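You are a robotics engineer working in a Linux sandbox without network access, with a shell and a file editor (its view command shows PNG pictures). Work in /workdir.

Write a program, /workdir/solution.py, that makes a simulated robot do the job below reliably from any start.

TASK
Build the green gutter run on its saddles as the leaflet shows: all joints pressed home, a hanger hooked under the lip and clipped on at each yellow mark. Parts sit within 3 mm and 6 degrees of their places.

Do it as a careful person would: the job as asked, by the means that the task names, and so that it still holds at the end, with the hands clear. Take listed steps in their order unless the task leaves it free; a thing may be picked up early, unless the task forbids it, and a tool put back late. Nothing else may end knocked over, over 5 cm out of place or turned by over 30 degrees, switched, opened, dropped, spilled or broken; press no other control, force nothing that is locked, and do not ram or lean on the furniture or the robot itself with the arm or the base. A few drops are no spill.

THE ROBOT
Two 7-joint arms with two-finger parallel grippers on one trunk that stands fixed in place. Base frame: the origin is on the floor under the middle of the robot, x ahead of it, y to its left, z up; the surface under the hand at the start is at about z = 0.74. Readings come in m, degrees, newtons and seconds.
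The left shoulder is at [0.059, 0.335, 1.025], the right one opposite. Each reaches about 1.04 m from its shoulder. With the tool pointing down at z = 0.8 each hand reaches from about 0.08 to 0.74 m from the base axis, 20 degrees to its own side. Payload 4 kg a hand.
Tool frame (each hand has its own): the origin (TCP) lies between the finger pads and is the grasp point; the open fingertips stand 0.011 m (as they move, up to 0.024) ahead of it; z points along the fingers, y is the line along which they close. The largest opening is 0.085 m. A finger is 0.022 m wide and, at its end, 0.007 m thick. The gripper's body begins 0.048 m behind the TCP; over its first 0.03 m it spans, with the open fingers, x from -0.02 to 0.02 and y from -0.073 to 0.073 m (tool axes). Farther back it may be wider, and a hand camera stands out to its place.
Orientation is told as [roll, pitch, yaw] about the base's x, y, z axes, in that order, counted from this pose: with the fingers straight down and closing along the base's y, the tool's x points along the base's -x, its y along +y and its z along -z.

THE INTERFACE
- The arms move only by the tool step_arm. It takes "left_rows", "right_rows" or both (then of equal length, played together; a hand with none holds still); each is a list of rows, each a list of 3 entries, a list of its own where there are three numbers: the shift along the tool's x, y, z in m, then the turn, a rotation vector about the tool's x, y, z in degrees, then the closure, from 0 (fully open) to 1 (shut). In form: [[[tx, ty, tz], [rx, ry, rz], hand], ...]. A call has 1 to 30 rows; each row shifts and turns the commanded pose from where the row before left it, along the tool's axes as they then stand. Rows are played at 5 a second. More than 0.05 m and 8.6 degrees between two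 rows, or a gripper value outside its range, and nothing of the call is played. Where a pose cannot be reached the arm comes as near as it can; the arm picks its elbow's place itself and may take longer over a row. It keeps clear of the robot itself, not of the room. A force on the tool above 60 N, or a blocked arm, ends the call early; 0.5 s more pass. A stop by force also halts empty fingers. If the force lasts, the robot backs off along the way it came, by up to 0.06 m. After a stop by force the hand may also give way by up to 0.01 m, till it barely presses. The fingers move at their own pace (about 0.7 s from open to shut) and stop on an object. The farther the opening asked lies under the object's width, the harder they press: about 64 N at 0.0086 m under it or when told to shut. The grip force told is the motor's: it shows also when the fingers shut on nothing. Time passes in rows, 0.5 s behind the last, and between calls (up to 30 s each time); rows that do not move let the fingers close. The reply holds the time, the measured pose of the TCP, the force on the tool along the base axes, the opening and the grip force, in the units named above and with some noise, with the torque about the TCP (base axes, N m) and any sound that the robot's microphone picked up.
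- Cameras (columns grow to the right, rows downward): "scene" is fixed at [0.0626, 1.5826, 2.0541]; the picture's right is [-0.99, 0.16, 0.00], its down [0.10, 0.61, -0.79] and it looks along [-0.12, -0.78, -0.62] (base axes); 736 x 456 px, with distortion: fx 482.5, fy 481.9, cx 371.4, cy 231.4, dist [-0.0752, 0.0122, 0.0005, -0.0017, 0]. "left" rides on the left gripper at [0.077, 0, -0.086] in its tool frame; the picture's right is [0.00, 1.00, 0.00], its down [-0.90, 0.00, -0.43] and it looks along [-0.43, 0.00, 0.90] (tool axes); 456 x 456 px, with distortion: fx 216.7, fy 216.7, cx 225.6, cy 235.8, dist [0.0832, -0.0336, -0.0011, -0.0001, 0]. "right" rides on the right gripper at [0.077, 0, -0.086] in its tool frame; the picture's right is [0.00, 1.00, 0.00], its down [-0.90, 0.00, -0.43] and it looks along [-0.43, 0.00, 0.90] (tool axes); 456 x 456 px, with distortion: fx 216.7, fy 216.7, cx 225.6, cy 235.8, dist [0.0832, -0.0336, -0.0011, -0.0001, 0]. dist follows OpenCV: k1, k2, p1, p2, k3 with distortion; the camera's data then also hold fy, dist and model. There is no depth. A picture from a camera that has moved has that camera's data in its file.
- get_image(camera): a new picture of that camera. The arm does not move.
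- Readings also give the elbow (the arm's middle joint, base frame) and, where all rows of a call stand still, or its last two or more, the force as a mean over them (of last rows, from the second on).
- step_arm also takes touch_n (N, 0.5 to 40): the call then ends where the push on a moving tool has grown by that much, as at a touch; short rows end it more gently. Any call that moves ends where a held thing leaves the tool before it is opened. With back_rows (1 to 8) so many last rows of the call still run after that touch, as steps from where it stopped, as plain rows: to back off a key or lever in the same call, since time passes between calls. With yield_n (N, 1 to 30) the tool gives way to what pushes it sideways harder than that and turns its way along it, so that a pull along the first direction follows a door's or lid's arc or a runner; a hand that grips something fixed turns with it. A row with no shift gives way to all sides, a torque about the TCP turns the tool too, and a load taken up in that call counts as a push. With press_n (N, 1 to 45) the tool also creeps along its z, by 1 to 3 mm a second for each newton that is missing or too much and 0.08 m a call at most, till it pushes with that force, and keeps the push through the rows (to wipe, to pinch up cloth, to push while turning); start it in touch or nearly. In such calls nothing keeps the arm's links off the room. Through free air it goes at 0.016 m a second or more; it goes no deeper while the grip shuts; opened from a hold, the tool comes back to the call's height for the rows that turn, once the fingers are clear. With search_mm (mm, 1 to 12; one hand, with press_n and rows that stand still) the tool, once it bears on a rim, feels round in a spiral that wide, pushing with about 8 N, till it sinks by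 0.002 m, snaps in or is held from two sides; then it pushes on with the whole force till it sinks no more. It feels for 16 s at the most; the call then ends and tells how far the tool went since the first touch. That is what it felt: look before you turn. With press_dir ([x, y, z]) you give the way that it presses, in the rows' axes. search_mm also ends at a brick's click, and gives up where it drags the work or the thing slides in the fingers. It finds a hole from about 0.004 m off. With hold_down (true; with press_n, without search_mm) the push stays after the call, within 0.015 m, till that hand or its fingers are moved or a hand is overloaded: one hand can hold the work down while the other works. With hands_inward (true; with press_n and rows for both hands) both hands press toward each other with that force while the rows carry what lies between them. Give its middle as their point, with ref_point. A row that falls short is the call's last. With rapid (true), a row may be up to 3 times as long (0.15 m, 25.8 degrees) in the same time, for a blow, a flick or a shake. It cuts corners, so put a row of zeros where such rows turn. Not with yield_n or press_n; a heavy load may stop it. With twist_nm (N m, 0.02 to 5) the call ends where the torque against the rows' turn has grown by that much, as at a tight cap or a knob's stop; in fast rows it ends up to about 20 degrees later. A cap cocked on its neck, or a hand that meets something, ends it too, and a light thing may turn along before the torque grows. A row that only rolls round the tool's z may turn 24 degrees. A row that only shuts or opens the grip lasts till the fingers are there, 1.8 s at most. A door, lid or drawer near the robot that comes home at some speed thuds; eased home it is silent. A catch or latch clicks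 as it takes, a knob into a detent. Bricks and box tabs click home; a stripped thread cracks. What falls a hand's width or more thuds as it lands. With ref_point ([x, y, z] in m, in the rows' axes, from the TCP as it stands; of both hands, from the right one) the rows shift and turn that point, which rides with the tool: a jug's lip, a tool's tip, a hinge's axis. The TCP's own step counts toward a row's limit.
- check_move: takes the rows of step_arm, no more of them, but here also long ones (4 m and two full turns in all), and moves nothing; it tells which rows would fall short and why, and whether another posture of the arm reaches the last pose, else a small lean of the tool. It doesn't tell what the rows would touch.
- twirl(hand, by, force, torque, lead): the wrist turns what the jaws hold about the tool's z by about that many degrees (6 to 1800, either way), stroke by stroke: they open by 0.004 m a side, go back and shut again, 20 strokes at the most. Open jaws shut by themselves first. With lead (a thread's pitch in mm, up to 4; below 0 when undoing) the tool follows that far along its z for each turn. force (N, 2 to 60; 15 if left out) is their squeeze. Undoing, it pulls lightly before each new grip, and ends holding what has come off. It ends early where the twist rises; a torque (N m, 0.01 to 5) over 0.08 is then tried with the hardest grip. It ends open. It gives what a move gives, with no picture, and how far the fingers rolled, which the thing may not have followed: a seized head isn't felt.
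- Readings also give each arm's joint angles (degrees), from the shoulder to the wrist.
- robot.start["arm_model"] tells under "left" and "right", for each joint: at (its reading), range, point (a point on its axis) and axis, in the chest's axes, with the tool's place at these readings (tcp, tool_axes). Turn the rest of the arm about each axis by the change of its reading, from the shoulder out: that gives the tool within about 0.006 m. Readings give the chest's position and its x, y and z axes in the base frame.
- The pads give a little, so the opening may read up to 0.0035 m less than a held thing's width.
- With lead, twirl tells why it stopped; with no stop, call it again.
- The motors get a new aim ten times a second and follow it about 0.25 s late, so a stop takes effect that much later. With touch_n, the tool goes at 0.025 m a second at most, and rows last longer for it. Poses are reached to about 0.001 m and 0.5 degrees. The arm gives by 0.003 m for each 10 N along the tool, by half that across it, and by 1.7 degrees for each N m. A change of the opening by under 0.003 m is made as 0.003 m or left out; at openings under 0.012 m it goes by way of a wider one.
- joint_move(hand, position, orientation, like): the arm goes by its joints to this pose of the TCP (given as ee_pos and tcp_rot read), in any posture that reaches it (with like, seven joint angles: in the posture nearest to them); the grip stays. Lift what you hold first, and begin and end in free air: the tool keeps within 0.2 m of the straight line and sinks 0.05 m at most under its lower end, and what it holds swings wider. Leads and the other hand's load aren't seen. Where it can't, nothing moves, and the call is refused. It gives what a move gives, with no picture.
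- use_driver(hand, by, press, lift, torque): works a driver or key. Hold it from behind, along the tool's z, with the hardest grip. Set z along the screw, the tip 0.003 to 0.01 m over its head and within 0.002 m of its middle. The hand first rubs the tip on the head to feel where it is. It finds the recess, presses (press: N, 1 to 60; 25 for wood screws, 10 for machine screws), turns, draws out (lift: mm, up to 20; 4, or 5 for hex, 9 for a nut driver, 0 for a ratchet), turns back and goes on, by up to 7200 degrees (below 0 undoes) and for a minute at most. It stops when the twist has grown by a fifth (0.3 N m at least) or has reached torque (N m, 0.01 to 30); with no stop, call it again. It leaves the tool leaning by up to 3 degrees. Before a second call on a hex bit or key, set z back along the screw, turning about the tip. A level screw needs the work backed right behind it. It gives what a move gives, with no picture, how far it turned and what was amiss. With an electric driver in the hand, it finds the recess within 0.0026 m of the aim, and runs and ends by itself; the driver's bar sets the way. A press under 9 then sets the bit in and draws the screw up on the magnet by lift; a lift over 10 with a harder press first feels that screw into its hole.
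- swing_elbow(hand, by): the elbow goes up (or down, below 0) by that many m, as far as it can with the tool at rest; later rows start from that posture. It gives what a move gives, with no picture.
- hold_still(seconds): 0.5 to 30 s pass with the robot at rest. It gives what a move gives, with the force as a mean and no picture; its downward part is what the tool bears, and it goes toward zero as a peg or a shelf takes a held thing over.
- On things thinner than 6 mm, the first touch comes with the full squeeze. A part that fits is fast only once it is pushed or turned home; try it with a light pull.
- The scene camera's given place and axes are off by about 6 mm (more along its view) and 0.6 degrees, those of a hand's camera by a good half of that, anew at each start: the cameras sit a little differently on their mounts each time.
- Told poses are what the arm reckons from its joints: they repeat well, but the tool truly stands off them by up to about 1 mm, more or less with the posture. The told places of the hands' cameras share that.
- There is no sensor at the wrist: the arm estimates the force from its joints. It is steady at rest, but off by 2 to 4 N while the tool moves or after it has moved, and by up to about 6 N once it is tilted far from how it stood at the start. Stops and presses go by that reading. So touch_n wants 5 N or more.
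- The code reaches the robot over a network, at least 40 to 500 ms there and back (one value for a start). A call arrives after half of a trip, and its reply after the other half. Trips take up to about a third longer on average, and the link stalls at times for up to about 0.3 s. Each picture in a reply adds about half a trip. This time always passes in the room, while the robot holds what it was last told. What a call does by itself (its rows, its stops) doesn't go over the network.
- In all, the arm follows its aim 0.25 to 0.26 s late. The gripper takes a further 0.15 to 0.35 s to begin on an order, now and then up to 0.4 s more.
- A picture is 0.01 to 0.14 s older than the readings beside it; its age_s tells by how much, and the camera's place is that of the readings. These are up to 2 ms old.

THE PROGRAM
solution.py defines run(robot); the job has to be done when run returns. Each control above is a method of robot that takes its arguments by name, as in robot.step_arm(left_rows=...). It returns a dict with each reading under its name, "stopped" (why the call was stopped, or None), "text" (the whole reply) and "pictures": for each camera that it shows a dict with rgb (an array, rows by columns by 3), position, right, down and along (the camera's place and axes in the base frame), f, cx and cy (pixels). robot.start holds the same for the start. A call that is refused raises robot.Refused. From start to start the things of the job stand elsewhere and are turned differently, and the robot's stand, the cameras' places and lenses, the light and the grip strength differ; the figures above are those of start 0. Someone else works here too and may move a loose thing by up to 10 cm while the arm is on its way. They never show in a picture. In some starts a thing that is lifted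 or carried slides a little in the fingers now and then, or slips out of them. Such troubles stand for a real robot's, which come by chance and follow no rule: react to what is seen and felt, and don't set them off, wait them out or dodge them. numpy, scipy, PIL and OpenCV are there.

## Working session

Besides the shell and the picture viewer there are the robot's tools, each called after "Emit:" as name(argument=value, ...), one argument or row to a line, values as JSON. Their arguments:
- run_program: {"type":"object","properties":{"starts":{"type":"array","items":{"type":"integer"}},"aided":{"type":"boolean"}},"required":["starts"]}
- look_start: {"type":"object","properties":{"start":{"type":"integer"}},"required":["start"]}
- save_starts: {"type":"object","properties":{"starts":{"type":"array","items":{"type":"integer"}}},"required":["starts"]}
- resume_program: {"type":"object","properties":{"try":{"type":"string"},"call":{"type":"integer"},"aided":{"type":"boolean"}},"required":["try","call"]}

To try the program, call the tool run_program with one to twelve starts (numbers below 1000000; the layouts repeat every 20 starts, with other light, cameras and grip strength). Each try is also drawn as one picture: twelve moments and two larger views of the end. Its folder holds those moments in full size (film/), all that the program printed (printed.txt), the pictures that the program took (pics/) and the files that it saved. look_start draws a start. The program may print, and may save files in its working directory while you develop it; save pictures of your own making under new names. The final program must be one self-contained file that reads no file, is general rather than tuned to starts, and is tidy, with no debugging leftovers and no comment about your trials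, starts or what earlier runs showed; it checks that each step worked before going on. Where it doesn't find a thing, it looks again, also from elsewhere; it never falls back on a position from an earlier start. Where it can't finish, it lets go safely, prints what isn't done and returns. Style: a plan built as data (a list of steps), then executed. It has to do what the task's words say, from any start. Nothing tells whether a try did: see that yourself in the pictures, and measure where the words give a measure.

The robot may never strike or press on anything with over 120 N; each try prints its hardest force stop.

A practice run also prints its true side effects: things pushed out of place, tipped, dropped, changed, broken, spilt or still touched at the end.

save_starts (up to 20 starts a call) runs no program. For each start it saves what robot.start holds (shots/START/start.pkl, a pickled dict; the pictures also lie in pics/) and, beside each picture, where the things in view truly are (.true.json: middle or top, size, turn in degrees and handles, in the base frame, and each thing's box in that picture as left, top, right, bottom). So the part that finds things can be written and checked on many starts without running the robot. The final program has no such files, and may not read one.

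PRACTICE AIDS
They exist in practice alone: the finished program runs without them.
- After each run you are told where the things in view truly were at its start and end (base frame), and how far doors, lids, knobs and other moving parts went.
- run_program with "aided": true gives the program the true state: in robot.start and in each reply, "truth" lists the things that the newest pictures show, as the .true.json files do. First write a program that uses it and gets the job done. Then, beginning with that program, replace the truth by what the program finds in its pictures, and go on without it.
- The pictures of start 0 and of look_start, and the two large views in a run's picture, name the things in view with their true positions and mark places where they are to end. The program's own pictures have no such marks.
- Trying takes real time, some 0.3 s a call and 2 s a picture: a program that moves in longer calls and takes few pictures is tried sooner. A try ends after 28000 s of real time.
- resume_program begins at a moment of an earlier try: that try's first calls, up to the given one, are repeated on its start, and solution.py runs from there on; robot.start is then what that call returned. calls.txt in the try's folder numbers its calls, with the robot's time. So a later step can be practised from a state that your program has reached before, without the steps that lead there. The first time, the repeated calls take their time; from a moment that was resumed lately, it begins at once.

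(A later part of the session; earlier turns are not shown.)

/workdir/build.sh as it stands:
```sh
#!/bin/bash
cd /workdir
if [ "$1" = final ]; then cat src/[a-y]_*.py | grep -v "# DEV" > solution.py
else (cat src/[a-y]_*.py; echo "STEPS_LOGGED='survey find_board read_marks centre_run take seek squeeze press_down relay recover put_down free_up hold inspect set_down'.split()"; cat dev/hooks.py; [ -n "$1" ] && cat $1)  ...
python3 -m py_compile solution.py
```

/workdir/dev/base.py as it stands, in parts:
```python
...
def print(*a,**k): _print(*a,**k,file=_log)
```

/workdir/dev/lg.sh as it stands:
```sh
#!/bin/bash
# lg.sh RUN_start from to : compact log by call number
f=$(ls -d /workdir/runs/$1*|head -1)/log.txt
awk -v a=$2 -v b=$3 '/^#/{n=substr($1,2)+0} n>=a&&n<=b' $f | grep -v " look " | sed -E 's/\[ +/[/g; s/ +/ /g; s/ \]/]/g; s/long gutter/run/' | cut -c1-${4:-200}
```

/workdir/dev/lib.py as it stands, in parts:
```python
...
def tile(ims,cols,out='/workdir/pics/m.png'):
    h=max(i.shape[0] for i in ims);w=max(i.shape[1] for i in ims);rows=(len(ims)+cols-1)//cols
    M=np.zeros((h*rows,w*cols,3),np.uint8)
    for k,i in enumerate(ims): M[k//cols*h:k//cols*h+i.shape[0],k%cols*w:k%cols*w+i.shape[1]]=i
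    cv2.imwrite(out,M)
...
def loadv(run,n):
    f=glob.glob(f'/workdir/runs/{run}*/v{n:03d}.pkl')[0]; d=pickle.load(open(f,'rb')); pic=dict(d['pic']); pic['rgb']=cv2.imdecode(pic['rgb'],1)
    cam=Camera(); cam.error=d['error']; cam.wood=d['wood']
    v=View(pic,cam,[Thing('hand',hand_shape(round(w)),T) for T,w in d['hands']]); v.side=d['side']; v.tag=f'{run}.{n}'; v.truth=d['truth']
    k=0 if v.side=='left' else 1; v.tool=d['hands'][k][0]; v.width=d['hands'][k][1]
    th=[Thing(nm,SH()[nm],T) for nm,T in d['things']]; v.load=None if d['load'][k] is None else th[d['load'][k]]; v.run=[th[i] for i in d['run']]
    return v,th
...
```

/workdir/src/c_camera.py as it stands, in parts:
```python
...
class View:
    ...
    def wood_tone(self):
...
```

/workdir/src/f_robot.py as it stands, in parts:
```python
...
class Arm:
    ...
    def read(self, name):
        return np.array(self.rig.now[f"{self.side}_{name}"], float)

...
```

```bash
cd /workdir; dev/lg.sh 058_start16 265 335 170
```

```text
#266 [461] L[11.8 23. 111.1][-0.3 -9.7 180.1] F[3 -2 -4] w85.1 d0.5 
#267 [464] L[-46.1 318.4 99.4][-30. -0.1 180.2] F[2 -2 -2] w85.1 d0.4 
 fit 0.55 n96 left cap [2. 266.2 11.] [-1.8 -0.1 0.3] moved[-0.3 -1.3 0.] err[0. -0.8 -1.] y-180.0 t93
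#269 [467] L[18.5 275.1 80.1][-1.9 0.2 180.1] F[2 -1 0] w85.1 d1.1 
#270 [469] L[18.5 275.1 80.2][-1.9 0.1 180.1] F[2 -1 0] w20.0 d0.1 
#271 [470] L[18.9 274.2 78.3][-1.5 -0.1 180.1] F[3 0 0] w20.0 d0.4 
#272 [472] L[19.1 271.9 35.8][-1.6 -0.3 180.4] F[1 -2 0] w20.0 d1.1 
#273 [474] L[19.3 273.2 36.][-1.7 -0.1 180.2] F[2 2 0] w2.2 d0.5 
#274 [478] L[20.2 207.7 65.4][-0.2 -0.1 179.9] F[2 1 0] w2.2 d1.0 
#275 [480] R[-140.9 -550.3 248.1][-0. -0.3 180.] F[4 0 -2] w85.1 d0.3 
#276 [481] R[-140.6 -550. 273.5][0. -0.3 180.] F[2 -2 0] w85.1 d0.7 
#277 [494] R[-19.5 -320.4 312.4][-0.1 15.1 180.] F[3 0 0] w85.1 d263.0 
#278 [498] R[-30.5 78.7 198.9][38.3 -0. 180.1] F[2 0 -1] w85.1 d0.8 
 fit 0.55 n149 run [3.1 0.6 43.9] [0. -0. -0.2] moved[0.7 -1.7 -0.] err[1.1 -1.4 -1.1] y-90.0 t0
 best 0.81 n96 [0.81] left cap [4. 201.8 38.2] [-0.2 -0.3 -0.] moved[1.1 0. -2.] err[1. -0.2 -2.8] y180.0 t90
#280 [503] R[7.7 -380.7 120.4][-0.1 0.2 89.8] F[2 0 1] w85.1 d1.9 
 fit 0.80 n103 run [3.1 -0.1 43.9] [0. -0. -0.2] moved[0.1 -0.7 0.] err[1.1 -2.1 -1.1] y-90.0 t0
#282 [506] R[9.7 -380.8 24.2][-0. -0.3 89.9] F[2 1 1] w85.1 d0.7 
#283 [508] R[9.2 -380.3 -5.6][-0. -0.3 89.9] F[2 0 2] w85.1 d0.5 
#284 [509] R[9.8 -371.1 -5.1][-0. -0.4 89.9] F[0 1 0] w85.1 d1.2 
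#285 [511] L[19.8 182.8 67.4][-0.2 -0.1 179.9] F[0 -2 -3] w2.2 d0.6 
#286 [513] L[19.2 162.9 66.9][0.1 0.4 179.9] F[2 2 4] w2.2 d0.4 
#287 [515] L[19.6 161.8 70.7][0. 0.2 180.] F[1 0 0] w2.2 d1.2 
--- squeeze ['left cap'] real 558
#288 [516] L[19. 160.5 70.9][0.3 0.2 180.] F[3 4 0] w2.2 d1.8 R[9.4 -369.4 -5.4][0.1 -0.3 90.1] F[0 -2 0] w85.1 d1.5 
#289 [518] L[20. 160.3 70.6][0.3 0. 180.] F[1 8 2] w2.2 d5.6 R[9.6 -369. -5.5][0.3 -0.3 90.3] F[0 -7 0] w85.1 d5.1 
#290 [519] L[20.1 160.2 70.5][0.4 0.3 179.9] F[4 13 2] w2.2 d9.4 R[9.8 -368.7 -5.5][0.5 -0.3 90.6] F[-1 -11 0] w85.1 d8.8 
#291 [520] L[20.2 160.2 70.5][0.3 0.1 179.8] F[2 16 0] w2.2 d12.7 R[9.8 -368.4 -5.6][0.6 -0.3 90.7] F[-2 -14 0] w85.1 d11.7 
#292 [522] L[20.5 159.5 70.6][0.3 0.1 179.9] F[2 19 -1] w2.2 d15.9 R[10. -367.9 -5.6][0.8 -0.3 90.8] F[-2 -19 1] w85.1 d15.1 heard: snap
#293 [523] L[20.3 159.4 69.4][0.3 -0. 179.9] F[0 0 0] w2.2 d1.2 R[10.4 -368.4 -5.4][0.7 -0.5 91.] F[0 0 0] w85.1 d0.7 
#294 [524] L[20.3 159.5 69.8][0.3 -0. 179.9] F[0 0 0] w2.2 d1.3 
#295 [526] L[20.2 159.2 71.2][0.3 -0. 179.9] F[2 1 2] w14.8 d0.4 
#296 [527] R[10.4 -377.9 -5.8][0.7 -0.5 90.9] F[2 0 -2] w85.1 d0.5 
#297 [528] L[20.5 159.3 138.1][0.3 -0. 179.9] F[2 1 2] w14.8 d0.2 R[10.1 -377.7 139.4][0.7 -0.5 90.9] F[1 0 -3] w85.1 d1.1 
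=== press on the right cap (state 297)
--- put_cap ['right cap'] real 588
--- take [] real 588
#298 [533] R[-45.3 -517.9 97.6][30.1 0. 179.6] F[1 0 -3] w85.1 d1.4 
 fit 0.48 n88 right cap [2.7 -466.8 10.3] [-3. -0.2 0.5] moved[-0.7 0.5 -0.] err[0.7 -1.8 -1.7] y0.0 t90
#300 [536] R[19. -468.6 80.7][-3. -0.3 180.5] F[1 -1 1] w85.1 d0.4 
#301 [538] R[19. -468.6 80.9][-3. -0.3 180.5] F[1 -1 1] w20.0 d0.2 
#302 [539] R[20. -469.1 77.7][-3. -0.3 180.5] F[0 -2 0] w20.0 d0.7 
#303 [540] R[18.3 -469.7 77.9][-3. -0.3 180.5] F[0 -1 -1] w20.0 d1.2 
#304 [542] R[19.3 -471.6 35.8][-3. -0.3 180.5] F[1 -1 -3] w20.0 d0.4 
#305 [544] R[19.5 -469.2 36.1][-2.6 -0.3 180.4] F[1 3 -3] w2.2 d2.1 
#306 [549] R[16.8 -398.4 65.4][-0.4 0.2 180.1] F[-2 -1 -2] w2.2 d1.2 
#307 [551] L[20.5 159.3 138.1][0.3 -0. 179.9] F[1 0 3] w84.7 d0.0 
#308 [555] L[-32.1 -269.9 199.1][-38. 0.1 180.4] F[3 1 2] w84.7 d2.0 
 fit 0.79 n189 run [3.2 -2.7 43.9] [0. -0. -0.] moved[0.1 -2.5 0.] err[0.2 -0.7 -1.1] y-90.0 t0
 best 0.79 n108 [0.79] right cap [0.5 -392.9 40.3] [-0.4 0.1 0.1] moved[0.8 -0. 0.3] err[0.5 -0.9 -1.7] y0.0 t90
--- hold ['left'] real 620
#310 [559] L[18.8 159.2 121.4][0.1 -0.1 179.9] F[3 0 3] w84.7 d1.6 
 fit 0.19 n252 run [3.1 -2.8 43.9] [0. -0. -0.] moved[-0. -0.1 0.] err[0.1 -0.8 -1.1] y-90.0 t0
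#312 [561] L[18.5 159.1 122.1][-0. -0.1 179.9] F[3 0 3] w20.0 d0.8 
#313 [562] L[17.1 158.7 126.][-0. -0.1 179.9] F[3 1 3] w20.0 d1.0 
#314 [563] L[17.2 158.8 124.9][-0. -0.1 179.9] F[3 0 4] w20.0 d0.5 
#315 [566] L[17.8 158.9 76.6][0.1 -0.1 179.9] F[0 -1 3] w20.0 d0.7 
#316 [567] L[17.9 159.1 76.7][-0.1 0.2 179.9] F[1 0 3] w2.2 d0.8 
#317 [568] R[17.6 -378. 65.][-0.4 0.2 180.1] F[0 1 -1] w2.2 d0.9 
#318 [569] R[18. -377.2 65.][0. -0.1 180.1] F[0 1 -1] w2.2 d0.6 
#319 [571] R[19. -357.9 66.2][0. -0.2 180.] F[2 -2 1] w2.2 d1.4 
#320 [573] R[18.7 -358.1 68.9][-0.1 -0.1 180.1] F[0 -2 -3] w2.2 d1.3 
--- squeeze ['right cap'] real 651
#321 [574] L[17.7 158.9 76.5][-0.1 0.2 179.9] F[0 6 1] w2.2 d2.6 R[18.4 -358.4 69.2][-0. -0.1 179.9] F[0 -5 -3] w2.2 d3.4 
#322 [575] L[17.7 158.8 76.5][0. 0.2 180.] F[0 8 1] w2.2 d5.0 R[18.3 -358.4 69.1][-0.1 -0.1 179.9] F[0 -8 -2] w2.2 d5.9 
#323 [577] L[17.9 158.8 76.5][0.1 0.2 180.1] F[0 13 1] w2.2 d8.6 R[18.8 -358.2 69.1][-0.2 -0.1 179.8] F[0 -12 -2] w2.2 d9.3 
#324 [578] L[18.1 158.6 76.7][0.3 0.3 180.2] F[-1 17 1] w2.2 d11.6 R[19.1 -358.2 68.6][-0.3 0.3 179.8] F[0 -17 -2] w2.2 d12.6 
#325 [579] L[18. 158.6 76.6][0.4 0.2 180.2] F[-1 19 1] w2.2 d14.4 R[19. -358.2 68.4][-0.3 0.1 179.8] F[1 -20 -2] w2.2 d15.4 
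#326 [581] L[18.1 158.5 76.7][0.5 0.3 180.3] F[-1 24 1] w3.0 d18.2 R[19.2 -357. 68.][-0.2 0.1 179.8] F[0 -23 -3] w2.2 d18.1 heard: snap
#327 [582] L[18. 158.5 76.7][0.1 0.2 180.] F[0 1 -1] w2.2 d0.1 R[18.9 -357.5 67.4][0. 0. 179.8] F[0 -1 -2] w2.2 d0.8 
#328 [583] R[18.8 -357.2 69.][-0.1 0. 179.8] F[0 0 -2] w2.2 d0.9 
#329 [584] R[19. -357.5 70.5][-0.1 0. 179.8] F[0 0 2] w14.8 d0.9 
#330 [586] L[18.9 159. 76.4][0.3 0.4 180.4] F[0 1 1] w14.8 d1.0 
#331 [587] L[18.2 158.4 138.6][0.3 0.4 180.4] F[0 2 0] w14.8 d0.2 R[19.2 -357.5 138.3][-0.1 0. 179.8] F[0 -2 -2] w14.8 d0.7 
=== set the run in its place on the saddles (state 331)
--- centre_run [] real 688
--- inspect [] real 688
#332 [590] L[-114.8 150.7 167.3][0.1 -25.1 180.] F[1 3 0] w14.8 d0.5 R[-114.4 -199.8 167.1][0.3 -25.1 179.9] F[1 -2 0] w14.8 d0.3 
#335 [593] L[-33. 60.8 200.3][-0. 0. 180.] F[0 1 0] w14.8 d0.7 R[-32.1 -340.6 199.7][0.3 0.1 180.2] F[1 -2 0] w14.8 d1.0 
```

```bash
cd /workdir; cp -r src dev/src_058; ./build.sh
```

```text
(no output)
```

Emit:
run_program(
  starts=[12,17,18,19],
  aided=true,
)

```text
start 12: the program ran to its end; ended at 818 s after 448 calls; force stops 0; side effects: none; picture: runs/059_start12/film.png
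truly, at the start (base frame, m): long green gutter middle [0.67, 0.05, 0.833], turned -90.0 degrees; hidden hanger middle [0.507, 0.04, 0.773], turned -90.0 degrees; hidden hanger middle [0.507, -0.035, 0.773], turned -90.0 degrees; hidden hanger middle [0.507, -0.11, 0.773], turned -90.0 degrees; wire leaf strainer middle [0.711, 0.392, 0.789], turned -5.0 degrees; green slip joiner middle [0.507, -0.206, 0.799], turned 0.0 degrees; short green gutter middle [0.507, -0.38, 0.797], turned 0.0 degrees; green left-hand end cap middle [0.672, 0.318, 0.8], turned -180.0 degrees; green right-hand end cap middle [0.672, -0.415, 0.8], turned 0.0 degrees; drop outlet middle [0.497, 0.11, 0.768], turned 126.0 degrees; gutter kit board middle [0.6, -0.05, 0.768], turned -90.0 degrees
truly, at the end (base frame, m): long green gutter middle [0.67, 0.05, 0.833], turned -90.0 degrees; hidden hanger middle [0.673, 0.162, 0.871], turned -90.0 degrees; hidden hanger middle [0.673, -0.025, 0.871], turned -90.0 degrees; hidden hanger middle [0.673, -0.215, 0.87], turned -90.0 degrees; wire leaf strainer middle [0.693, 0.07, 0.81], turned 19.0 degrees; green slip joiner middle [0.67, -0.112, 0.831], turned 0.0 degrees; short green gutter middle [0.671, -0.208, 0.833], turned 0.0 degrees; green left-hand end cap middle [0.67, 0.205, 0.831], turned -180.0 degrees; green right-hand end cap middle [0.67, -0.298, 0.831], turned 0.0 degrees; drop outlet middle [0.692, 0.07, 0.777], turned 121.0 degrees; clip middle [0.737, 0.163, 0.872], turned to -3.9 degrees (shut -6.0, open 25.0); clip middle [0.737, -0.215, 0.871], turned to -1.8 degrees (shut -6.0, open 25.0); clip middle [0.737, -0.025, 0.872], turned to -3.9 degrees (shut -6.0, open 25.0); gutter kit board middle [0.6, -0.05, 0.768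], turned -90.0 degrees; gutter leaflet middle [0.939, 0.117, 0.873], turned -95.0 degrees; orange crew t-shirt middle [0.933, -0.352, 0.784], its own corners (two of the hem, then the upper outer ends) [[1.027, -0.344, 0.743], [0.923, -0.371, 0.742], [1.014, -0.223, 0.752], [1.002, -0.412, 0.741]], the middle of its top edge [0.823, -0.32, 0.744], 12% lying open
truly, parts that move: clip turns from -6 (shut) to 25 (open) degrees: -6 at the start, -6 to -6 on the way, -6 at the end; clip turns from -6 (shut) to 25 (open) degrees: -6 at the start, -6 to -6 on the way, -6 at the end; clip turns from -6 (shut) to 25 (open) degrees: -6 at the start, -6 to -6 on the way, -6 at the end; clip turns from -6 (shut) to 25 (open) degrees: -6 at the start, -6 to 2.9 on the way, -1.8 at the end; clip turns from -6 (shut) to 25 (open) degrees: -6 at the start, -6 to -6 on the way, -6 at the end; clip turns from -6 (shut) to 25 (open) degrees: -6 at the start, -6 to -6 on the way, -6 at the end; clip turns from -6 (shut) to 25 (open) degrees: -6 at the start, -6 to -6 on the way, -6 at the end; clip turns from -6 (shut) to 25 (open) degrees: -6 at the start, -6 to -6 on the way, -6 at the end
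set the run in its place on the saddles: the left hand finds no hold on the run
set the run in its place on the saddles: the left hand finds no hold on the run
the gutter run is built

start 17: the program ran to its end; ended at 987 s after 531 calls; force stops 0; side effects: none; picture: runs/059_start17/film.png
truly, at the start (base frame, m): long green gutter middle [0.571, 0.1, 0.833], turned -90.0 degrees; hidden hanger middle [0.407, 0.09, 0.773], turned -90.0 degrees; hidden hanger middle [0.407, 0.015, 0.773], turned -90.0 degrees; hidden hanger middle [0.388, -0.048, 0.773], turned -90.0 degrees; wire leaf strainer middle [0.567, 0.426, 0.789], turned 63.0 degrees; green slip joiner middle [0.407, -0.156, 0.799], turned 0.0 degrees; short green gutter middle [0.407, -0.33, 0.797], turned 0.0 degrees; green left-hand end cap middle [0.572, 0.367, 0.8], turned -180.0 degrees; green right-hand end cap middle [0.572, -0.365, 0.8], turned 0.0 degrees; drop outlet middle [0.45, 0.171, 0.768], turned -163.0 degrees; gutter kit board middle [0.5, 0.0, 0.768], turned -90.0 degrees
truly, at the end (base frame, m): long green gutter middle [0.57, 0.099, 0.833], turned -90.0 degrees; hidden hanger middle [0.573, 0.213, 0.871], turned -90.0 degrees; hidden hanger middle [0.573, 0.025, 0.871], turned -90.0 degrees; hidden hanger middle [0.573, -0.165, 0.87], turned -90.0 degrees; wire leaf strainer middle [0.591, 0.12, 0.81], turned 120.0 degrees; green slip joiner middle [0.57, -0.062, 0.831], turned 0.0 degrees; short green gutter middle [0.57, -0.158, 0.833], turned 0.0 degrees; green left-hand end cap middle [0.57, 0.254, 0.831], turned 180.0 degrees; green right-hand end cap middle [0.57, -0.249, 0.831], turned 0.0 degrees; drop outlet middle [0.592, 0.119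, 0.777], turned -165.0 degrees; clip middle [0.637, 0.213, 0.872], turned to -3.9 degrees (shut -6.0, open 25.0); clip middle [0.637, -0.165, 0.871], turned to -1.9 degrees (shut -6.0, open 25.0); clip middle [0.637, 0.025, 0.872], turned to -3.9 degrees (shut -6.0, open 25.0); gutter kit board middle [0.5, 0.0, 0.768], turned -90.0 degrees; gutter leaflet middle [0.826, 0.196, 0.873], turned -83.0 degrees; orange crew t-shirt middle [0.833, -0.303, 0.784], its own corners (two of the hem, then the upper outer ends) [[0.927, -0.295, 0.743], [0.823, -0.322, 0.742], [0.914, -0.174, 0.752], [0.902, -0.362, 0.741]], the middle of its top edge [0.723, -0.271, 0.744], 12% lying open
truly, parts that move: clip turns from -6 (shut) to 25 (open) degrees: -6 at the start, -6 to 2.6 on the way, -1.9 at the end; clip turns from -6 (shut) to 25 (open) degrees: -6 at the start, -6 to -6 on the way, -6 at the end; clip turns from -6 (shut) to 25 (open) degrees: -6 at the start, -6 to -6 on the way, -6 at the end; clip turns from -6 (shut) to 25 (open) degrees: -6 at the start, -6 to -6 on the way, -6 at the end; clip turns from -6 (shut) to 25 (open) degrees: -6 at the start, -6 to -6 on the way, -6 at the end; clip turns from -6 (shut) to 25 (open) degrees: -6 at the start, -6 to -6 on the way, -6 at the end; clip turns from -6 (shut) to 25 (open) degrees: -6 at the start, -6 to -6 on the way, -6 at the end; clip turns from -6 (shut) to 25 (open) degrees: -6 at the start, -6 to -6 on the way, -6 at the end
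press the joiner onto the long gutter: a joint has come apart
press the short gutter into the joiner: the short gutter catches on the way in
the gutter run is built

start 18: the program ran to its end; ended at 668 s after 359 calls; force stops 0; side effects: none; picture: runs/059_start18/film.png
truly, at the start (base frame, m): long green gutter middle [0.621, 0.2, 0.833], turned -90.0 degrees; hidden hanger middle [0.457, 0.19, 0.773], turned -90.0 degrees; hidden hanger middle [0.453, 0.125, 0.773], turned -100.0 degrees; hidden hanger middle [0.432, 0.015, 0.773], turned -81.0 degrees; wire leaf strainer middle [0.46, 0.39, 0.789], turned 90.0 degrees; green slip joiner middle [0.457, -0.056, 0.799], turned 0.0 degrees; short green gutter middle [0.457, -0.23, 0.797], turned 0.0 degrees; green left-hand end cap middle [0.622, 0.467, 0.8], turned -180.0 degrees; green right-hand end cap middle [0.622, -0.265, 0.8], turned 0.0 degrees; drop outlet middle [0.473, 0.297, 0.768], turned 117.0 degrees; gutter kit board middle [0.55, 0.1, 0.768], turned -90.0 degrees
truly, at the end (base frame, m): long green gutter middle [0.621, 0.201, 0.833], turned -90.0 degrees; hidden hanger middle [0.624, 0.126, 0.871], turned -90.0 degrees; hidden hanger middle [0.624, 0.315, 0.871], turned -90.0 degrees; hidden hanger middle [0.624, -0.065, 0.87], turned -90.0 degrees; wire leaf strainer middle [0.643, 0.221, 0.81], turned 97.0 degrees; green slip joiner middle [0.621, 0.04, 0.831], turned 0.0 degrees; short green gutter middle [0.621, -0.056, 0.833], turned 0.0 degrees; green left-hand end cap middle [0.621, 0.356, 0.831], turned -180.0 degrees; green right-hand end cap middle [0.621, -0.147, 0.831], turned 0.0 degrees; drop outlet middle [0.642, 0.221, 0.777], turned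 109.0 degrees; clip middle [0.687, 0.315, 0.872], turned to -3.9 degrees (shut -6.0, open 25.0); clip middle [0.687, -0.065, 0.871], turned to -1.8 degrees (shut -6.0, open 25.0); clip middle [0.687, 0.126, 0.872], turned to -3.9 degrees (shut -6.0, open 25.0); gutter kit board middle [0.55, 0.1, 0.768], turned -90.0 degrees; orange crew t-shirt middle [0.883, -0.203, 0.784], its own corners (two of the hem, then the upper outer ends) [[0.977, -0.195, 0.743], [0.873, -0.222, 0.742], [0.964, -0.074, 0.752], [0.952, -0.262, 0.741]], the middle of its top edge [0.773, -0.171, 0.744], 12% lying open; gutter leaflet middle [0.936, 0.186, 0.873], turned -105.0 degrees
truly, parts that move: clip turns from -6 (shut) to 25 (open) degrees: -6 at the start, -6 to 2.3 on the way, -1.8 at the end; clip turns from -6 (shut) to 25 (open) degrees: -6 at the start, -6 to -6 on the way, -6 at the end; clip turns from -6 (shut) to 25 (open) degrees: -6 at the start, -6 to -6 on the way, -6 at the end; clip turns from -6 (shut) to 25 (open) degrees: -6 at the start, -6 to -6 on the way, -6 at the end; clip turns from -6 (shut) to 25 (open) degrees: -6 at the start, -6 to -6 on the way, -6 at the end; clip turns from -6 (shut) to 25 (open) degrees: -6 at the start, -6 to -6 on the way, -6 at the end; clip turns from -6 (shut) to 25 (open) degrees: -6 at the start, -6 to -6 on the way, -6 at the end; clip turns from -6 (shut) to 25 (open) degrees: -1.7 at the start, -1.7 to -1.7 on the way, -1.7 at the end
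the gutter run is built

start 19: the program crashed; ended at 84 s after 13 calls; force stops 0; side effects: none; picture: runs/059_start19/film.png
truly, at the start (base frame, m): long green gutter middle [0.62, 0.05, 0.833], turned -90.0 degrees; hidden hanger middle [0.457, 0.04, 0.773], turned -90.0 degrees; hidden hanger middle [0.45, -0.016, 0.773], turned -108.0 degrees; hidden hanger middle [0.437, -0.121, 0.773], turned -121.0 degrees; wire leaf strainer middle [0.43, 0.32, 0.789], turned 147.0 degrees; green slip joiner middle [0.457, -0.206, 0.799], turned 0.0 degrees; short green gutter middle [0.457, -0.38, 0.797], turned 0.0 degrees; green left-hand end cap middle [0.622, 0.318, 0.8], turned -180.0 degrees; green right-hand end cap middle [0.622, -0.415, 0.8], turned 0.0 degrees; drop outlet middle [0.519, 0.155, 0.768], turned 121.0 degrees; gutter kit board middle [0.55, -0.05, 0.768], turned -90.0 degrees
truly, at the end (base frame, m): long green gutter middle [0.62, 0.05, 0.833], turned -90.0 degrees; hidden hanger middle [0.457, 0.04, 0.773], turned -90.0 degrees; hidden hanger middle [0.45, -0.016, 0.773], turned -108.0 degrees; hidden hanger middle [0.437, -0.121, 0.773], turned -121.0 degrees; wire leaf strainer middle [0.43, 0.32, 0.789], turned 147.0 degrees; green slip joiner middle [0.457, -0.206, 0.799], turned 0.0 degrees; short green gutter middle [0.457, -0.38, 0.797], turned 0.0 degrees; green left-hand end cap middle [0.622, 0.318, 0.8], turned -180.0 degrees; green right-hand end cap middle [0.622, -0.415, 0.8], turned 0.0 degrees; drop outlet middle [0.519, 0.155, 0.768], turned 121.0 degrees; clip middle [0.492, -0.154, 0.774], turned to -6.0 degrees (shut -6.0, open 25.0); clip middle [0.52, 0.04, 0.774], turned to -6.0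 degrees (shut -6.0, open 25.0); clip middle [0.51, -0.035, 0.774], turned to -6.0 degrees (shut -6.0, open 25.0); gutter kit board middle [0.55, -0.05, 0.768], turned -90.0 degrees
truly, parts that move: clip turns from -6 (shut) to 25 (open) degrees: -6 at the start, -6 to -6 on the way, -6 at the end; clip turns from -6 (shut) to 25 (open) degrees: -6 at the start, -6 to -6 on the way, -6 at the end; clip turns from -6 (shut) to 25 (open) degrees: -6 at the start, -6 to -6 on the way, -6 at the end; clip turns from -6 (shut) to 25 (open) degrees: -6 at the start, -6 to -6 on the way, -6 at the end
find the board and the parts: the long gutter is not in sight
Traceback (most recent call last):
  File "solution.py", line 1943, in run
    execute(Job(robot), plan())
    ~~~~~~~^^^^^^^^^^^^^^^^^^^^
  File "solution.py", line 1933, in execute
    step.carry_out(job)
    ~~~~~~~~~~~~~~^^^^^
  File "solution.py", line 2026, in carry_out
    log(f'=== {self.what} (state {D.n})'); return _carry(self,job)
                                                  ~~~~~~^^^^^^^^^^
  File "solution.py", line 1902, in carry_out
    self.action(job, *arguments)
    ~~~~~~~~~~~^^^^^^^^^^^^^^^^^
  File "solution.py", line 1998, in g
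    try: r=f(self,*a,**k)
           ~^^^^^^^^^^^^^
  File "solution.py", line 1148, in survey
    self.find_board()
    ~~~~~~~~~~~~~~~^^
  File "solution.py", line 1998, in g
    try: r=f(self,*a,**k)
           ~^^^^^^^^^^^^^
  File "solution.py", line 1137, in find_board
    views = [View(self.rig.now["pictures"][arm.side], Camera(), [arm.hand]) for arm in self.rig.arms]
                  ~~~~~~~~~~~~~~~~~~~~~~~~^^^^^^^^^^
KeyError: 'left'
```

```bash
cd /workdir; dev/lg.sh 059_start19 0 20 220 | head -30; echo; grep -n "===\|!!!" runs/059_start12/log.txt | cut -c1-150;  grep -n "===\|!!!" runs/059_start17/log.txt | cut -c1-150; grep -n "===\|!!!" runs/059_start18/log.txt | cut -c1-150
```

```text
=== find the board and the parts (state 0)
--- survey [] real 2
--- find_board [] real 2
#1 [10] L[549.7 220.2 1099.8][-0.2 15.1 180.1] F[0 0 0] w85.1 d140.6 
#2 [19] R[550.1 -219.8 1100.][0.1 14.9 180.3] F[1 0 2] w85.1 d143.6 
#3 [22] L[499.6 220.2 1120.7][-0. -28.2 179.9] F[2 2 2] w85.1 d0.8 R[499.9 -219.6 1120.6][-0.2 -27.9 180.] F[2 0 -1] w85.1 d0.7 
 best 0.05 n1600 [0.01, 0.05, 0.05, 0.02, 0.02, 0.04, 0.02, 0.03] run [397.5 -297.9 832.7] [0.1 0.1 -121.9] err[-222.5 -347.9 -0.3] y-90.0 t0
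#6 [35] L[500.6 390.5 1121.2][-0. -28.1 179.9] F[2 1 0] w85.1 d1.4 R[500. -49.5 1120.1][-0.3 -27.9 179.9] F[2 0 2] w85.1 d0.5 
 best 0.04 n2461 [0.03, 0.03, 0.01, 0.02, 0.01, 0.04, 0.03, 0.03] run [397.4 -337.4 832.8] [0. 0.1 -116.] moved[-0.1 -39.4 0.] err[-222.6 -387.4 -0.2] y-90.0 t0
#9 [52] L[499.8 49.5 1119.8][0.1 -28.1 179.9] F[1 0 1] w85.1 d0.6 R[498.8 -390.8 1120.6][-0.2 -27.8 179.9] F[2 1 2] w85.1 d1.6 
 best 0.04 n2859 [0.0, 0.01, 0.0, 0.02, 0.0, 0.04, 0.01, 0.01] run [328.7 -317.8 832.7] [-0.1 -0. 0.9] moved[-68.7 19.6 -0.] err[-291.3 -367.8 -0.3] y-90.0 t0
!!! find_board Trouble the run is not in sight
!!! survey Trouble the run is not in sight
--- recover [] real 109
#12 [79] L[549.6 220.6 1100.1][-0. 15.2 179.8] F[0 0 -2] w85.1 d0.6 
#13 [84] R[550.4 -219.7 1099.5][-0.1 14.9 180.] F[2 1 2] w85.1 d0.6 
=== find the board and the parts (state 13)
--- survey [] real 127
--- find_board [] real 127
!!! find_board KeyError Traceback (most recent call last):
 File "solution.py", line 1998, in g
 try: r=f(self,*a,**k)
 ~^^^^^^^^^^^^^
 File "solution.py", line 1137, in find_board
 views = [View(self.rig.now["pictures"][arm.side], Camera(), [arm.hand]) for arm in self.rig.arms]
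 ~~~~~~~~~~~~~~~~~~~~~~~~^^^^^^^^^^
KeyError: 'left'

!!! survey KeyError Traceback (most recent call last):
 File "solution.py", line 1998, in g

1:=== find the board and the parts (state 0)
41:=== press the joiner onto the long gutter (state 23)
82:=== press the short gutter into the joiner (state 56)
132:=== find the yellow marks (state 97)
138:=== hook and clip on hanger 1 (state 99)
203:=== hook and clip on hanger 2 (state 145)
252:=== hook and clip on hanger 3 (state 179)
299:=== press the outlet into its hole (state 211)
345:=== set the strainer into the outlet (state 244)
382:=== press on the left cap (state 268)
422:=== press on the right cap (state 300)
460:=== set the run in its place on the saddles (state 329)
554:!!! hold Trouble the left hand finds no hold on the run
555:!!! centre_run Trouble the left hand finds no hold on the run
576:=== set the run in its place on the saddles (state 400)
634:!!! hold Trouble the left hand finds no hold on the run
635:!!! centre_run Trouble the left hand finds no hold on the run
656:=== set the run in its place on the saddles (state 442)
1:=== find the board and the parts (state 0)
41:=== press the joiner onto the long gutter (state 23)
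80:!!! put_joiner Trouble a joint has come apart
141:=== press the joiner onto the long gutter (state 97)
229:=== press the short gutter into the joiner (state 165)
256:!!! put_short Trouble the short gutter catches on the way in
313:=== press the short gutter into the joiner (state 227)
370:=== find the yellow marks (state 272)
376:=== hook and clip on hanger 1 (state 274)
428:=== hook and clip on hanger 2 (state 309)
477:=== hook and clip on hanger 3 (state 343)
524:=== press the outlet into its hole (state 375)
571:=== set the strainer into the outlet (state 409)
611:=== press on the left cap (state 436)
650:=== press on the right cap (state 467)
690:=== set the run in its place on the saddles (state 498)
1:=== find the board and the parts (state 0)
41:=== press the joiner onto the long gutter (state 23)
82:=== press the short gutter into the joiner (state 56)
129:=== find the yellow marks (state 94)
135:=== hook and clip on hanger 1 (state 96)
183:=== hook and clip on hanger 2 (state 129)
230:=== hook and clip on hanger 3 (state 161)
277:=== press the outlet into its hole (state 193)
320:=== set the strainer into the outlet (state 223)
360:=== press on the left cap (state 250)
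409:=== press on the right cap (state 291)
452:=== set the run in its place on the saddles (state 325)
```

```bash
cd /workdir; cat dev/lib.py; cat dev/off.py; ls runs/059_start19 runs/059_start19/pics
```

```text
import glob,pickle,time,sys,os
os.chdir('/workdir')
for _f in sorted(glob.glob('/workdir/src/[a-y]_*.py')): exec(compile(open(_f).read(),_f,'exec'),globals())
np.set_printoptions(suppress=True,precision=2,linewidth=170)
def truth(T,name): return [t for t in T if name in t['name']]
def tile(ims,cols,out='/workdir/pics/m.png'):
    h=max(i.shape[0] for i in ims);w=max(i.shape[1] for i in ims);rows=(len(ims)+cols-1)//cols
    M=np.zeros((h*rows,w*cols,3),np.uint8)
    for k,i in enumerate(ims): M[k//cols*h:k//cols*h+i.shape[0],k%cols*w:k%cols*w+i.shape[1]]=i
    cv2.imwrite(out,M)
import functools
hand_shape=functools.lru_cache(None)(hand_shape)
def shapes(): return dict(long=gutter_shape(LONG,HOLE),short=gutter_shape(SHORT),joiner=joiner_shape(),lcap=cap_shape(-1),rcap=cap_shape(1),hanger=hanger_shape(),outlet=outlet_shape(),strainer=strainer_shape(),board=board_shape())
def true_things(T,S):
    out=[]
    for t in T:
        n=t['name']; c=np.array(t['centre'])*1000; yaw=t.get('yaw',0)
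        if 'long' in n: out.append(Thing('long',S['long'],pose(c)@turn('z',yaw+90)@at(0,0,-45)))
        elif 'short' in n: out.append(Thing('short',S['short'],pose(c)@turn('z',yaw)@at(0,0,-45)))
        elif 'joiner' in n: out.append(Thing('joiner',S['joiner'],pose(c)@turn('z',yaw)@at(0,0,-43)))
        elif 'left-hand' in n: out.append(Thing('lcap',S['lcap'],pose(c)@at(0,7,-43)))
        elif 'right-hand' in n: out.append(Thing('rcap',S['rcap'],pose(c)@at(0,-7,-43)))
        elif 'hanger' in n: out.append(Thing('hanger',S['hanger'],pose(c)@turn('z',yaw+90)@at(0,0,-21)))
        elif 'outlet' in n: out.append(Thing('outlet',S['outlet'],pose(c)@at(0,0,-16.5)))
        elif 'strainer' in n: out.append(Thing('strainer',S['strainer'],pose(c)@at(0,0,-37.5)))
    return out
def handthings(hands): return [Thing('hand',hand_shape(round(w)),pose(p,R)) for p,R,w in hands]
def load_survey(f,S):
    d=pickle.load(open(f,'rb')); G=d['G']; cf=f.replace('.pkl','_cal.pkl')
    cams=pickle.load(open(cf,'rb')) if os.path.exists(cf) else {}
    views=[]; out={}
    for side in ('left','right'):
        cam=Camera(); vs=[View(v['pic'],cam,handthings(v['hands'])) for v in d['views'] if v['side']==side]
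        if side in cams: cam.error,z=cams[side]
        else:
            xs,ys=np.meshgrid(np.arange(-245,105.),np.arange(-545,345.),indexing='ij'); grid=np.stack([xs+G[0],ys+G[1],0*xs],-1)
            z=calibrate(cam,vs[1:],grid,752.)
        out[side]=(cam.error,z); cam.level=z
        for i,v in enumerate(vs): v.side=side; v.tag=f'{side[0]}{i}'
        views+=vs
    pickle.dump(out,open(cf,'wb'))
    T=list(d['start'])
    for v in d['views']:
        for t in v['truth'] or []:
            if not any(t['name']==u['name'] and t['centre']==u['centre'] for u in T): T.append(t)
    th=true_things(T,S); th.append(Thing('board',S['board'],at(round(G[0]/10)*10,G[1],788)))
    return views,th,G
PAL=np.array([(60,140,200),(0,160,0),(130,110,110),(255,200,200),(255,0,255),(255,255,255),(0,0,0),(0,255,255),(0,0,160),(70,70,70)],np.uint8)
def render(view,things,step=1):
    u,v=np.meshgrid(np.arange(0,456,step),np.arange(0,456,step)); rays=view.rays(np.stack([u,v],-1))*100
    st=np.concatenate([cast(view.T[:3,3],r,things+view.near)[0] for r in np.array_split(rays,20)])
    return st.reshape(u.shape)
def overlay(view,things,s=2,box=None,match=False,only=None,gain=1.0,edges=()):
    x0,y0,x1,y1=box or (0,0,456,456)
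    im=cv2.resize((255*(view.rgb[y0:y1,x0:x1,::-1]/255)**(1/gain)).astype(np.uint8),None,fx=s,fy=s,interpolation=cv2.INTER_CUBIC)
    def dot(uv,c,r=1):
        for p in uv: cv2.circle(im,tuple(np.round(((p-(x0,y0)+0.5)*s-0.5)*8).astype(int)),int(r*8),c,-1,cv2.LINE_AA,3)
    for t in things:
        if only and t.name not in only: continue
        o=Outline(view,t,[x for x in things if x is not t])
        if not len(o.points): continue
        p=view.pixels(o.points)
        if match:
            uv,c=o.match(np.eye(4),2); ok=(c>0.4)&(np.linalg.norm(uv-p,axis=1)<1); dot(p[ok],(0,255,255),0.6); dot(p[~ok],(0,0,255),0.6)
        else: dot(p,(0,0,255),0.6)
    for t in edges: dot(view.pixels(apply(t.T,t.shape.edge)).clip(-50,500),(255,255,0),0.5)
    cv2.putText(im,getattr(view,'tag',''),(4,16),0,0.55,(0,255,255),1)
    return im
def load_close(f,views,side=None):
    d=pickle.load(open(f,'rb')); p=np.array(d['pic']['position'])*1000
    r=d.get('read',{})
    if side is None:
        side=min(('left','right'),key=lambda s:np.linalg.norm(np.array(r[s+'_ee_pos'])*1000-p)) if 'left_ee_pos' in r else None
    v=View(d['pic'],next(v.camera for v in views if v.side==(side or 'left'))); v.side=side; v.tag=f.split('/')[-1][:-4]; v.truth=d.get('truth')
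    E=np.eye(4); E[:3,:3]=np.array([[0,1,0],[-0.9026,0,-0.4305],[-0.4305,0,0.9026]]).T; E[:3,3]=(77,0,-86)
    v.tool=v.told@inv(E); v.near=[Thing('hand',hand_shape(85),v.tool)]
    return v
def around(view,t,pad=12):
    uv=view.pixels(apply(t.T,t.shape.cloud)); a=(uv.min(0)-pad).clip(0,456).astype(int); b=(uv.max(0)+pad).clip(0,456).astype(int); return (a[0],a[1],b[0],b[1])
def zoom(view,th,t,size=600,**k):
    b=around(view,t); s=size/max(b[2]-b[0],b[3]-b[1]); return overlay(view,th,s,b,**k)
SIDE4=dict(h_s0='left',h_s1='left',h_top='left',j_top='right',j_y90='right',j_y90b='right',l_end='right',l_end2='left',l_top='left',lc_top='left',o_s1='left',o_s2='left',rc_in='right',rc_in2='right',rc_out='right',rc_top='right',s_end0='right',s_end1='right',sad_top='right',w_s='left',w_top='left')

# ---- v-files of runs
_SH={}
def SH():
    if not _SH:
        s=shapes(); _SH.update({'board':s['board'],'long gutter':s['long'],'short gutter':s['short'],'joiner':s['joiner'],'hanger':s['hanger'],'outlet':s['outlet'],'strainer':s['strainer'],'left cap':s['lcap'],'right cap':s['rcap']})
    return _SH
def loadv(run,n):
    f=glob.glob(f'/workdir/runs/{run}*/v{n:03d}.pkl')[0]; d=pickle.load(open(f,'rb')); pic=dict(d['pic']); pic['rgb']=cv2.imdecode(pic['rgb'],1)
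    cam=Camera(); cam.error=d['error']; cam.wood=d['wood']
    v=View(pic,cam,[Thing('hand',hand_shape(round(w)),T) for T,w in d['hands']]); v.side=d['side']; v.tag=f'{run}.{n}'; v.truth=d['truth']
    k=0 if v.side=='left' else 1; v.tool=d['hands'][k][0]; v.width=d['hands'][k][1]
    th=[Thing(nm,SH()[nm],T) for nm,T in d['things']]; v.load=None if d['load'][k] is None else th[d['load'][k]]; v.run=[th[i] for i in d['run']]
    return v,th
def tr(v,t):
    N={'long gutter':'long','short gutter':'short','left cap':'left-hand','right cap':'right-hand'}
    c=[u for u in v.truth or [] if N.get(t.name,t.name) in u['name']]
    return min(c,key=lambda u:np.linalg.norm(np.array(u['centre'])*1000-t.middle)) if c else None
exec(open('/workdir/dev/lib.py').read())
class FakeRobot:
    class Refused(Exception): pass
    def __init__(self):
        self.start=pickle.load(open(sorted(glob.glob('/workdir/shots/*/start.pkl'))[0],'rb'))
def loadjob(f):
    job=Job(FakeRobot()); d=pickle.load(open(f,'rb')); job.G=d['G']
    for t,T in zip((job.board,job.long,*job.parts),d['things']): t.T=T
    for p,s in zip(job.parts,d['seats']): p.seat=s
    job.run+=[job.parts[i] for i in d['run']]; job.home=d['home']; job.marks=d['marks']
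    return job
runs/059_start19:
calls.txt
film
film.png
joints.txt
log.txt
pics
printed.txt
solution.py
v004.pkl
v005.pkl
v007.pkl
v008.pkl
v010.pkl
v011.pkl

runs/059_start19/pics:
000_left.json
000_left.png
000_right.json
000_right.png
000_scene.json
000_scene.png
006_left.json
006_left.png
007_right.json
007_right.png
010_left.json
010_left.png
011_right.json
011_right.png
014_left.json
014_left.png
015_right.json
015_right.png
```

```bash
cd /workdir; cat > /tmp/a.py <<'E'
exec(open('/workdir/dev/lib.py').read())
ims=[cv2.imread(f) for f in sorted(glob.glob('runs/059_start19/pics/*t.png'))]
tile([cv2.resize(i,None,fx=0.8,fy=0.8) for i in ims],4)
for n in (4,5,7,8,10,11):
    v,th=loadv('059_start19',n); print(n,v.camera.wood,v.wood_tone())
E
python3 /tmp/a.py
```

```text
4 [ 4.84  0.24 -0.  ] [ 4.84  0.24 -0.  ]
5 [4.77 0.56 0.06] [4.77 0.56 0.06]
7 [ 4.84  0.24 -0.  ] [ 4.71  0.26 -0.  ]
8 [4.77 0.56 0.06] [4.7  0.57 0.06]
10 [ 4.84  0.24 -0.  ] [4.76 0.63 0.06]
11 [4.77 0.56 0.06] [4.88 0.56 0.06]
```

View /workdir/pics/m.png

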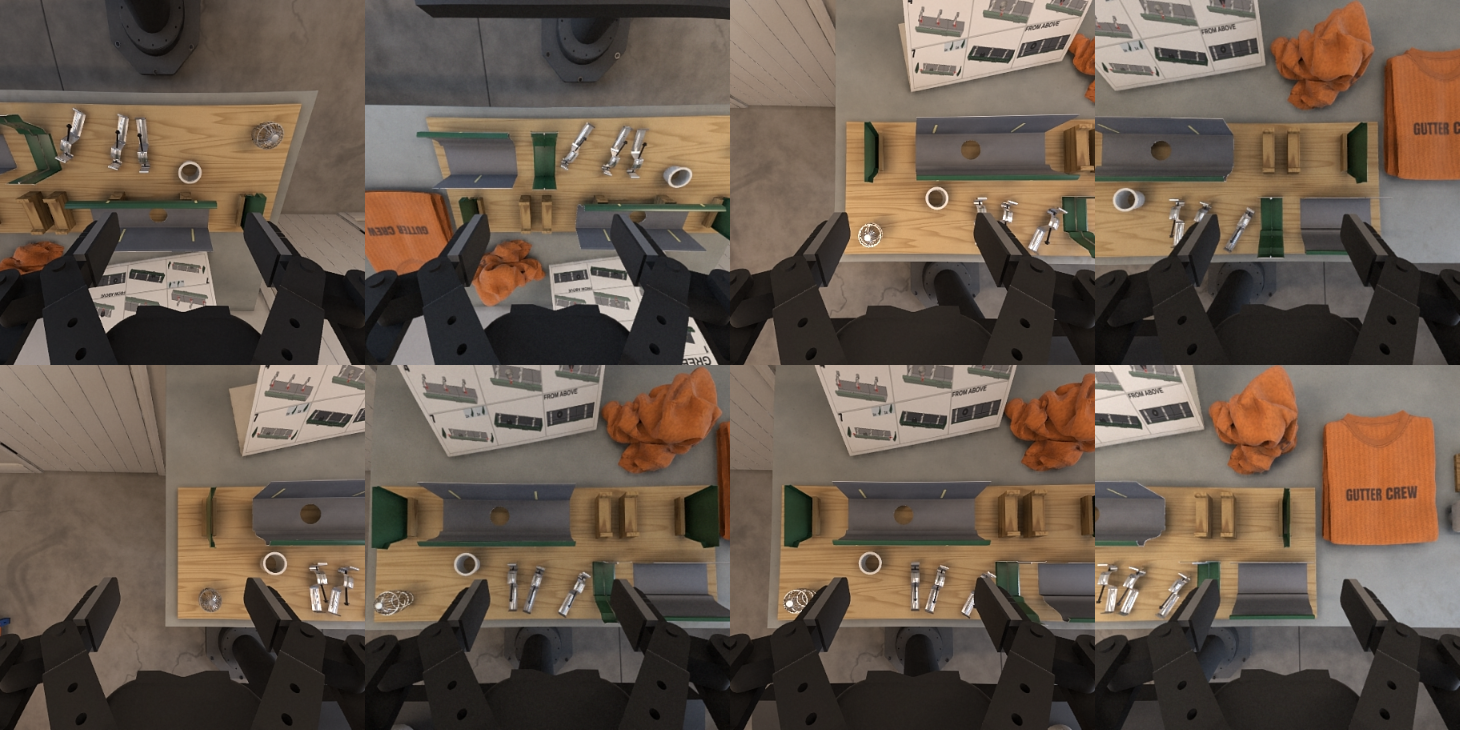

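Emit:
save_starts(
  starts=[100,101,102,103,104,105,106,107,108,109,110,111,112,113,114,115,116,117,118,119],
)

```text
shots/100: start.pkl, pics/000_scene.true.json, pics/000_right.true.json, pics/000_left.true.json
shots/101: start.pkl, pics/000_scene.true.json, pics/000_right.true.json, pics/000_left.true.json
shots/102: start.pkl, pics/000_scene.true.json, pics/000_right.true.json, pics/000_left.true.json
shots/103: start.pkl, pics/000_scene.true.json, pics/000_right.true.json, pics/000_left.true.json
shots/104: start.pkl, pics/000_scene.true.json, pics/000_right.true.json, pics/000_left.true.json
shots/105: start.pkl, pics/000_scene.true.json, pics/000_right.true.json, pics/000_left.true.json
shots/106: start.pkl, pics/000_scene.true.json, pics/000_right.true.json, pics/000_left.true.json
shots/107: start.pkl, pics/000_scene.true.json, pics/000_right.true.json, pics/000_left.true.json
shots/108: start.pkl, pics/000_scene.true.json, pics/000_right.true.json, pics/000_left.true.json
shots/109: start.pkl, pics/000_scene.true.json, pics/000_right.true.json, pics/000_left.true.json
shots/110: start.pkl, pics/000_scene.true.json, pics/000_right.true.json, pics/000_left.true.json
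shots/111: start.pkl, pics/000_scene.true.json, pics/000_right.true.json, pics/000_left.true.json
shots/112: start.pkl, pics/000_scene.true.json, pics/000_right.true.json, pics/000_left.true.json
shots/113: start.pkl, pics/000_scene.true.json, pics/000_right.true.json, pics/000_left.true.json
shots/114: start.pkl, pics/000_scene.true.json, pics/000_right.true.json, pics/000_left.true.json
shots/115: start.pkl, pics/000_scene.true.json, pics/000_right.true.json, pics/000_left.true.json
shots/116: start.pkl, pics/000_scene.true.json, pics/000_right.true.json, pics/000_left.true.json
shots/117: start.pkl, pics/000_scene.true.json, pics/000_right.true.json, pics/000_left.true.json
shots/118: start.pkl, pics/000_scene.true.json, pics/000_right.true.json, pics/000_left.true.json
shots/119: start.pkl, pics/000_scene.true.json, pics/000_right.true.json, pics/000_left.true.json
```

Emit:
save_starts(
  starts=[120,121,122,123,124,125,126,127,128,129,130,131,132,133,134,135,136,137,138,139],
)

```text
shots/120: start.pkl, pics/000_scene.true.json, pics/000_right.true.json, pics/000_left.true.json
shots/121: start.pkl, pics/000_scene.true.json, pics/000_right.true.json, pics/000_left.true.json
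shots/122: start.pkl, pics/000_scene.true.json, pics/000_right.true.json, pics/000_left.true.json
shots/123: start.pkl, pics/000_scene.true.json, pics/000_right.true.json, pics/000_left.true.json
shots/124: start.pkl, pics/000_scene.true.json, pics/000_right.true.json, pics/000_left.true.json
shots/125: start.pkl, pics/000_scene.true.json, pics/000_right.true.json, pics/000_left.true.json
shots/126: start.pkl, pics/000_scene.true.json, pics/000_right.true.json, pics/000_left.true.json
shots/127: start.pkl, pics/000_scene.true.json, pics/000_right.true.json, pics/000_left.true.json
shots/128: start.pkl, pics/000_scene.true.json, pics/000_right.true.json, pics/000_left.true.json
shots/129: start.pkl, pics/000_scene.true.json, pics/000_right.true.json, pics/000_left.true.json
shots/130: start.pkl, pics/000_scene.true.json, pics/000_right.true.json, pics/000_left.true.json
shots/131: start.pkl, pics/000_scene.true.json, pics/000_right.true.json, pics/000_left.true.json
shots/132: start.pkl, pics/000_scene.true.json, pics/000_right.true.json, pics/000_left.true.json
shots/133: start.pkl, pics/000_scene.true.json, pics/000_right.true.json, pics/000_left.true.json
shots/134: start.pkl, pics/000_scene.true.json, pics/000_right.true.json, pics/000_left.true.json
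shots/135: start.pkl, pics/000_scene.true.json, pics/000_right.true.json, pics/000_left.true.json
shots/136: start.pkl, pics/000_scene.true.json, pics/000_right.true.json, pics/000_left.true.json
shots/137: start.pkl, pics/000_scene.true.json, pics/000_right.true.json, pics/000_left.true.json
shots/138: start.pkl, pics/000_scene.true.json, pics/000_right.true.json, pics/000_left.true.json
shots/139: start.pkl, pics/000_scene.true.json, pics/000_right.true.json, pics/000_left.true.json
```

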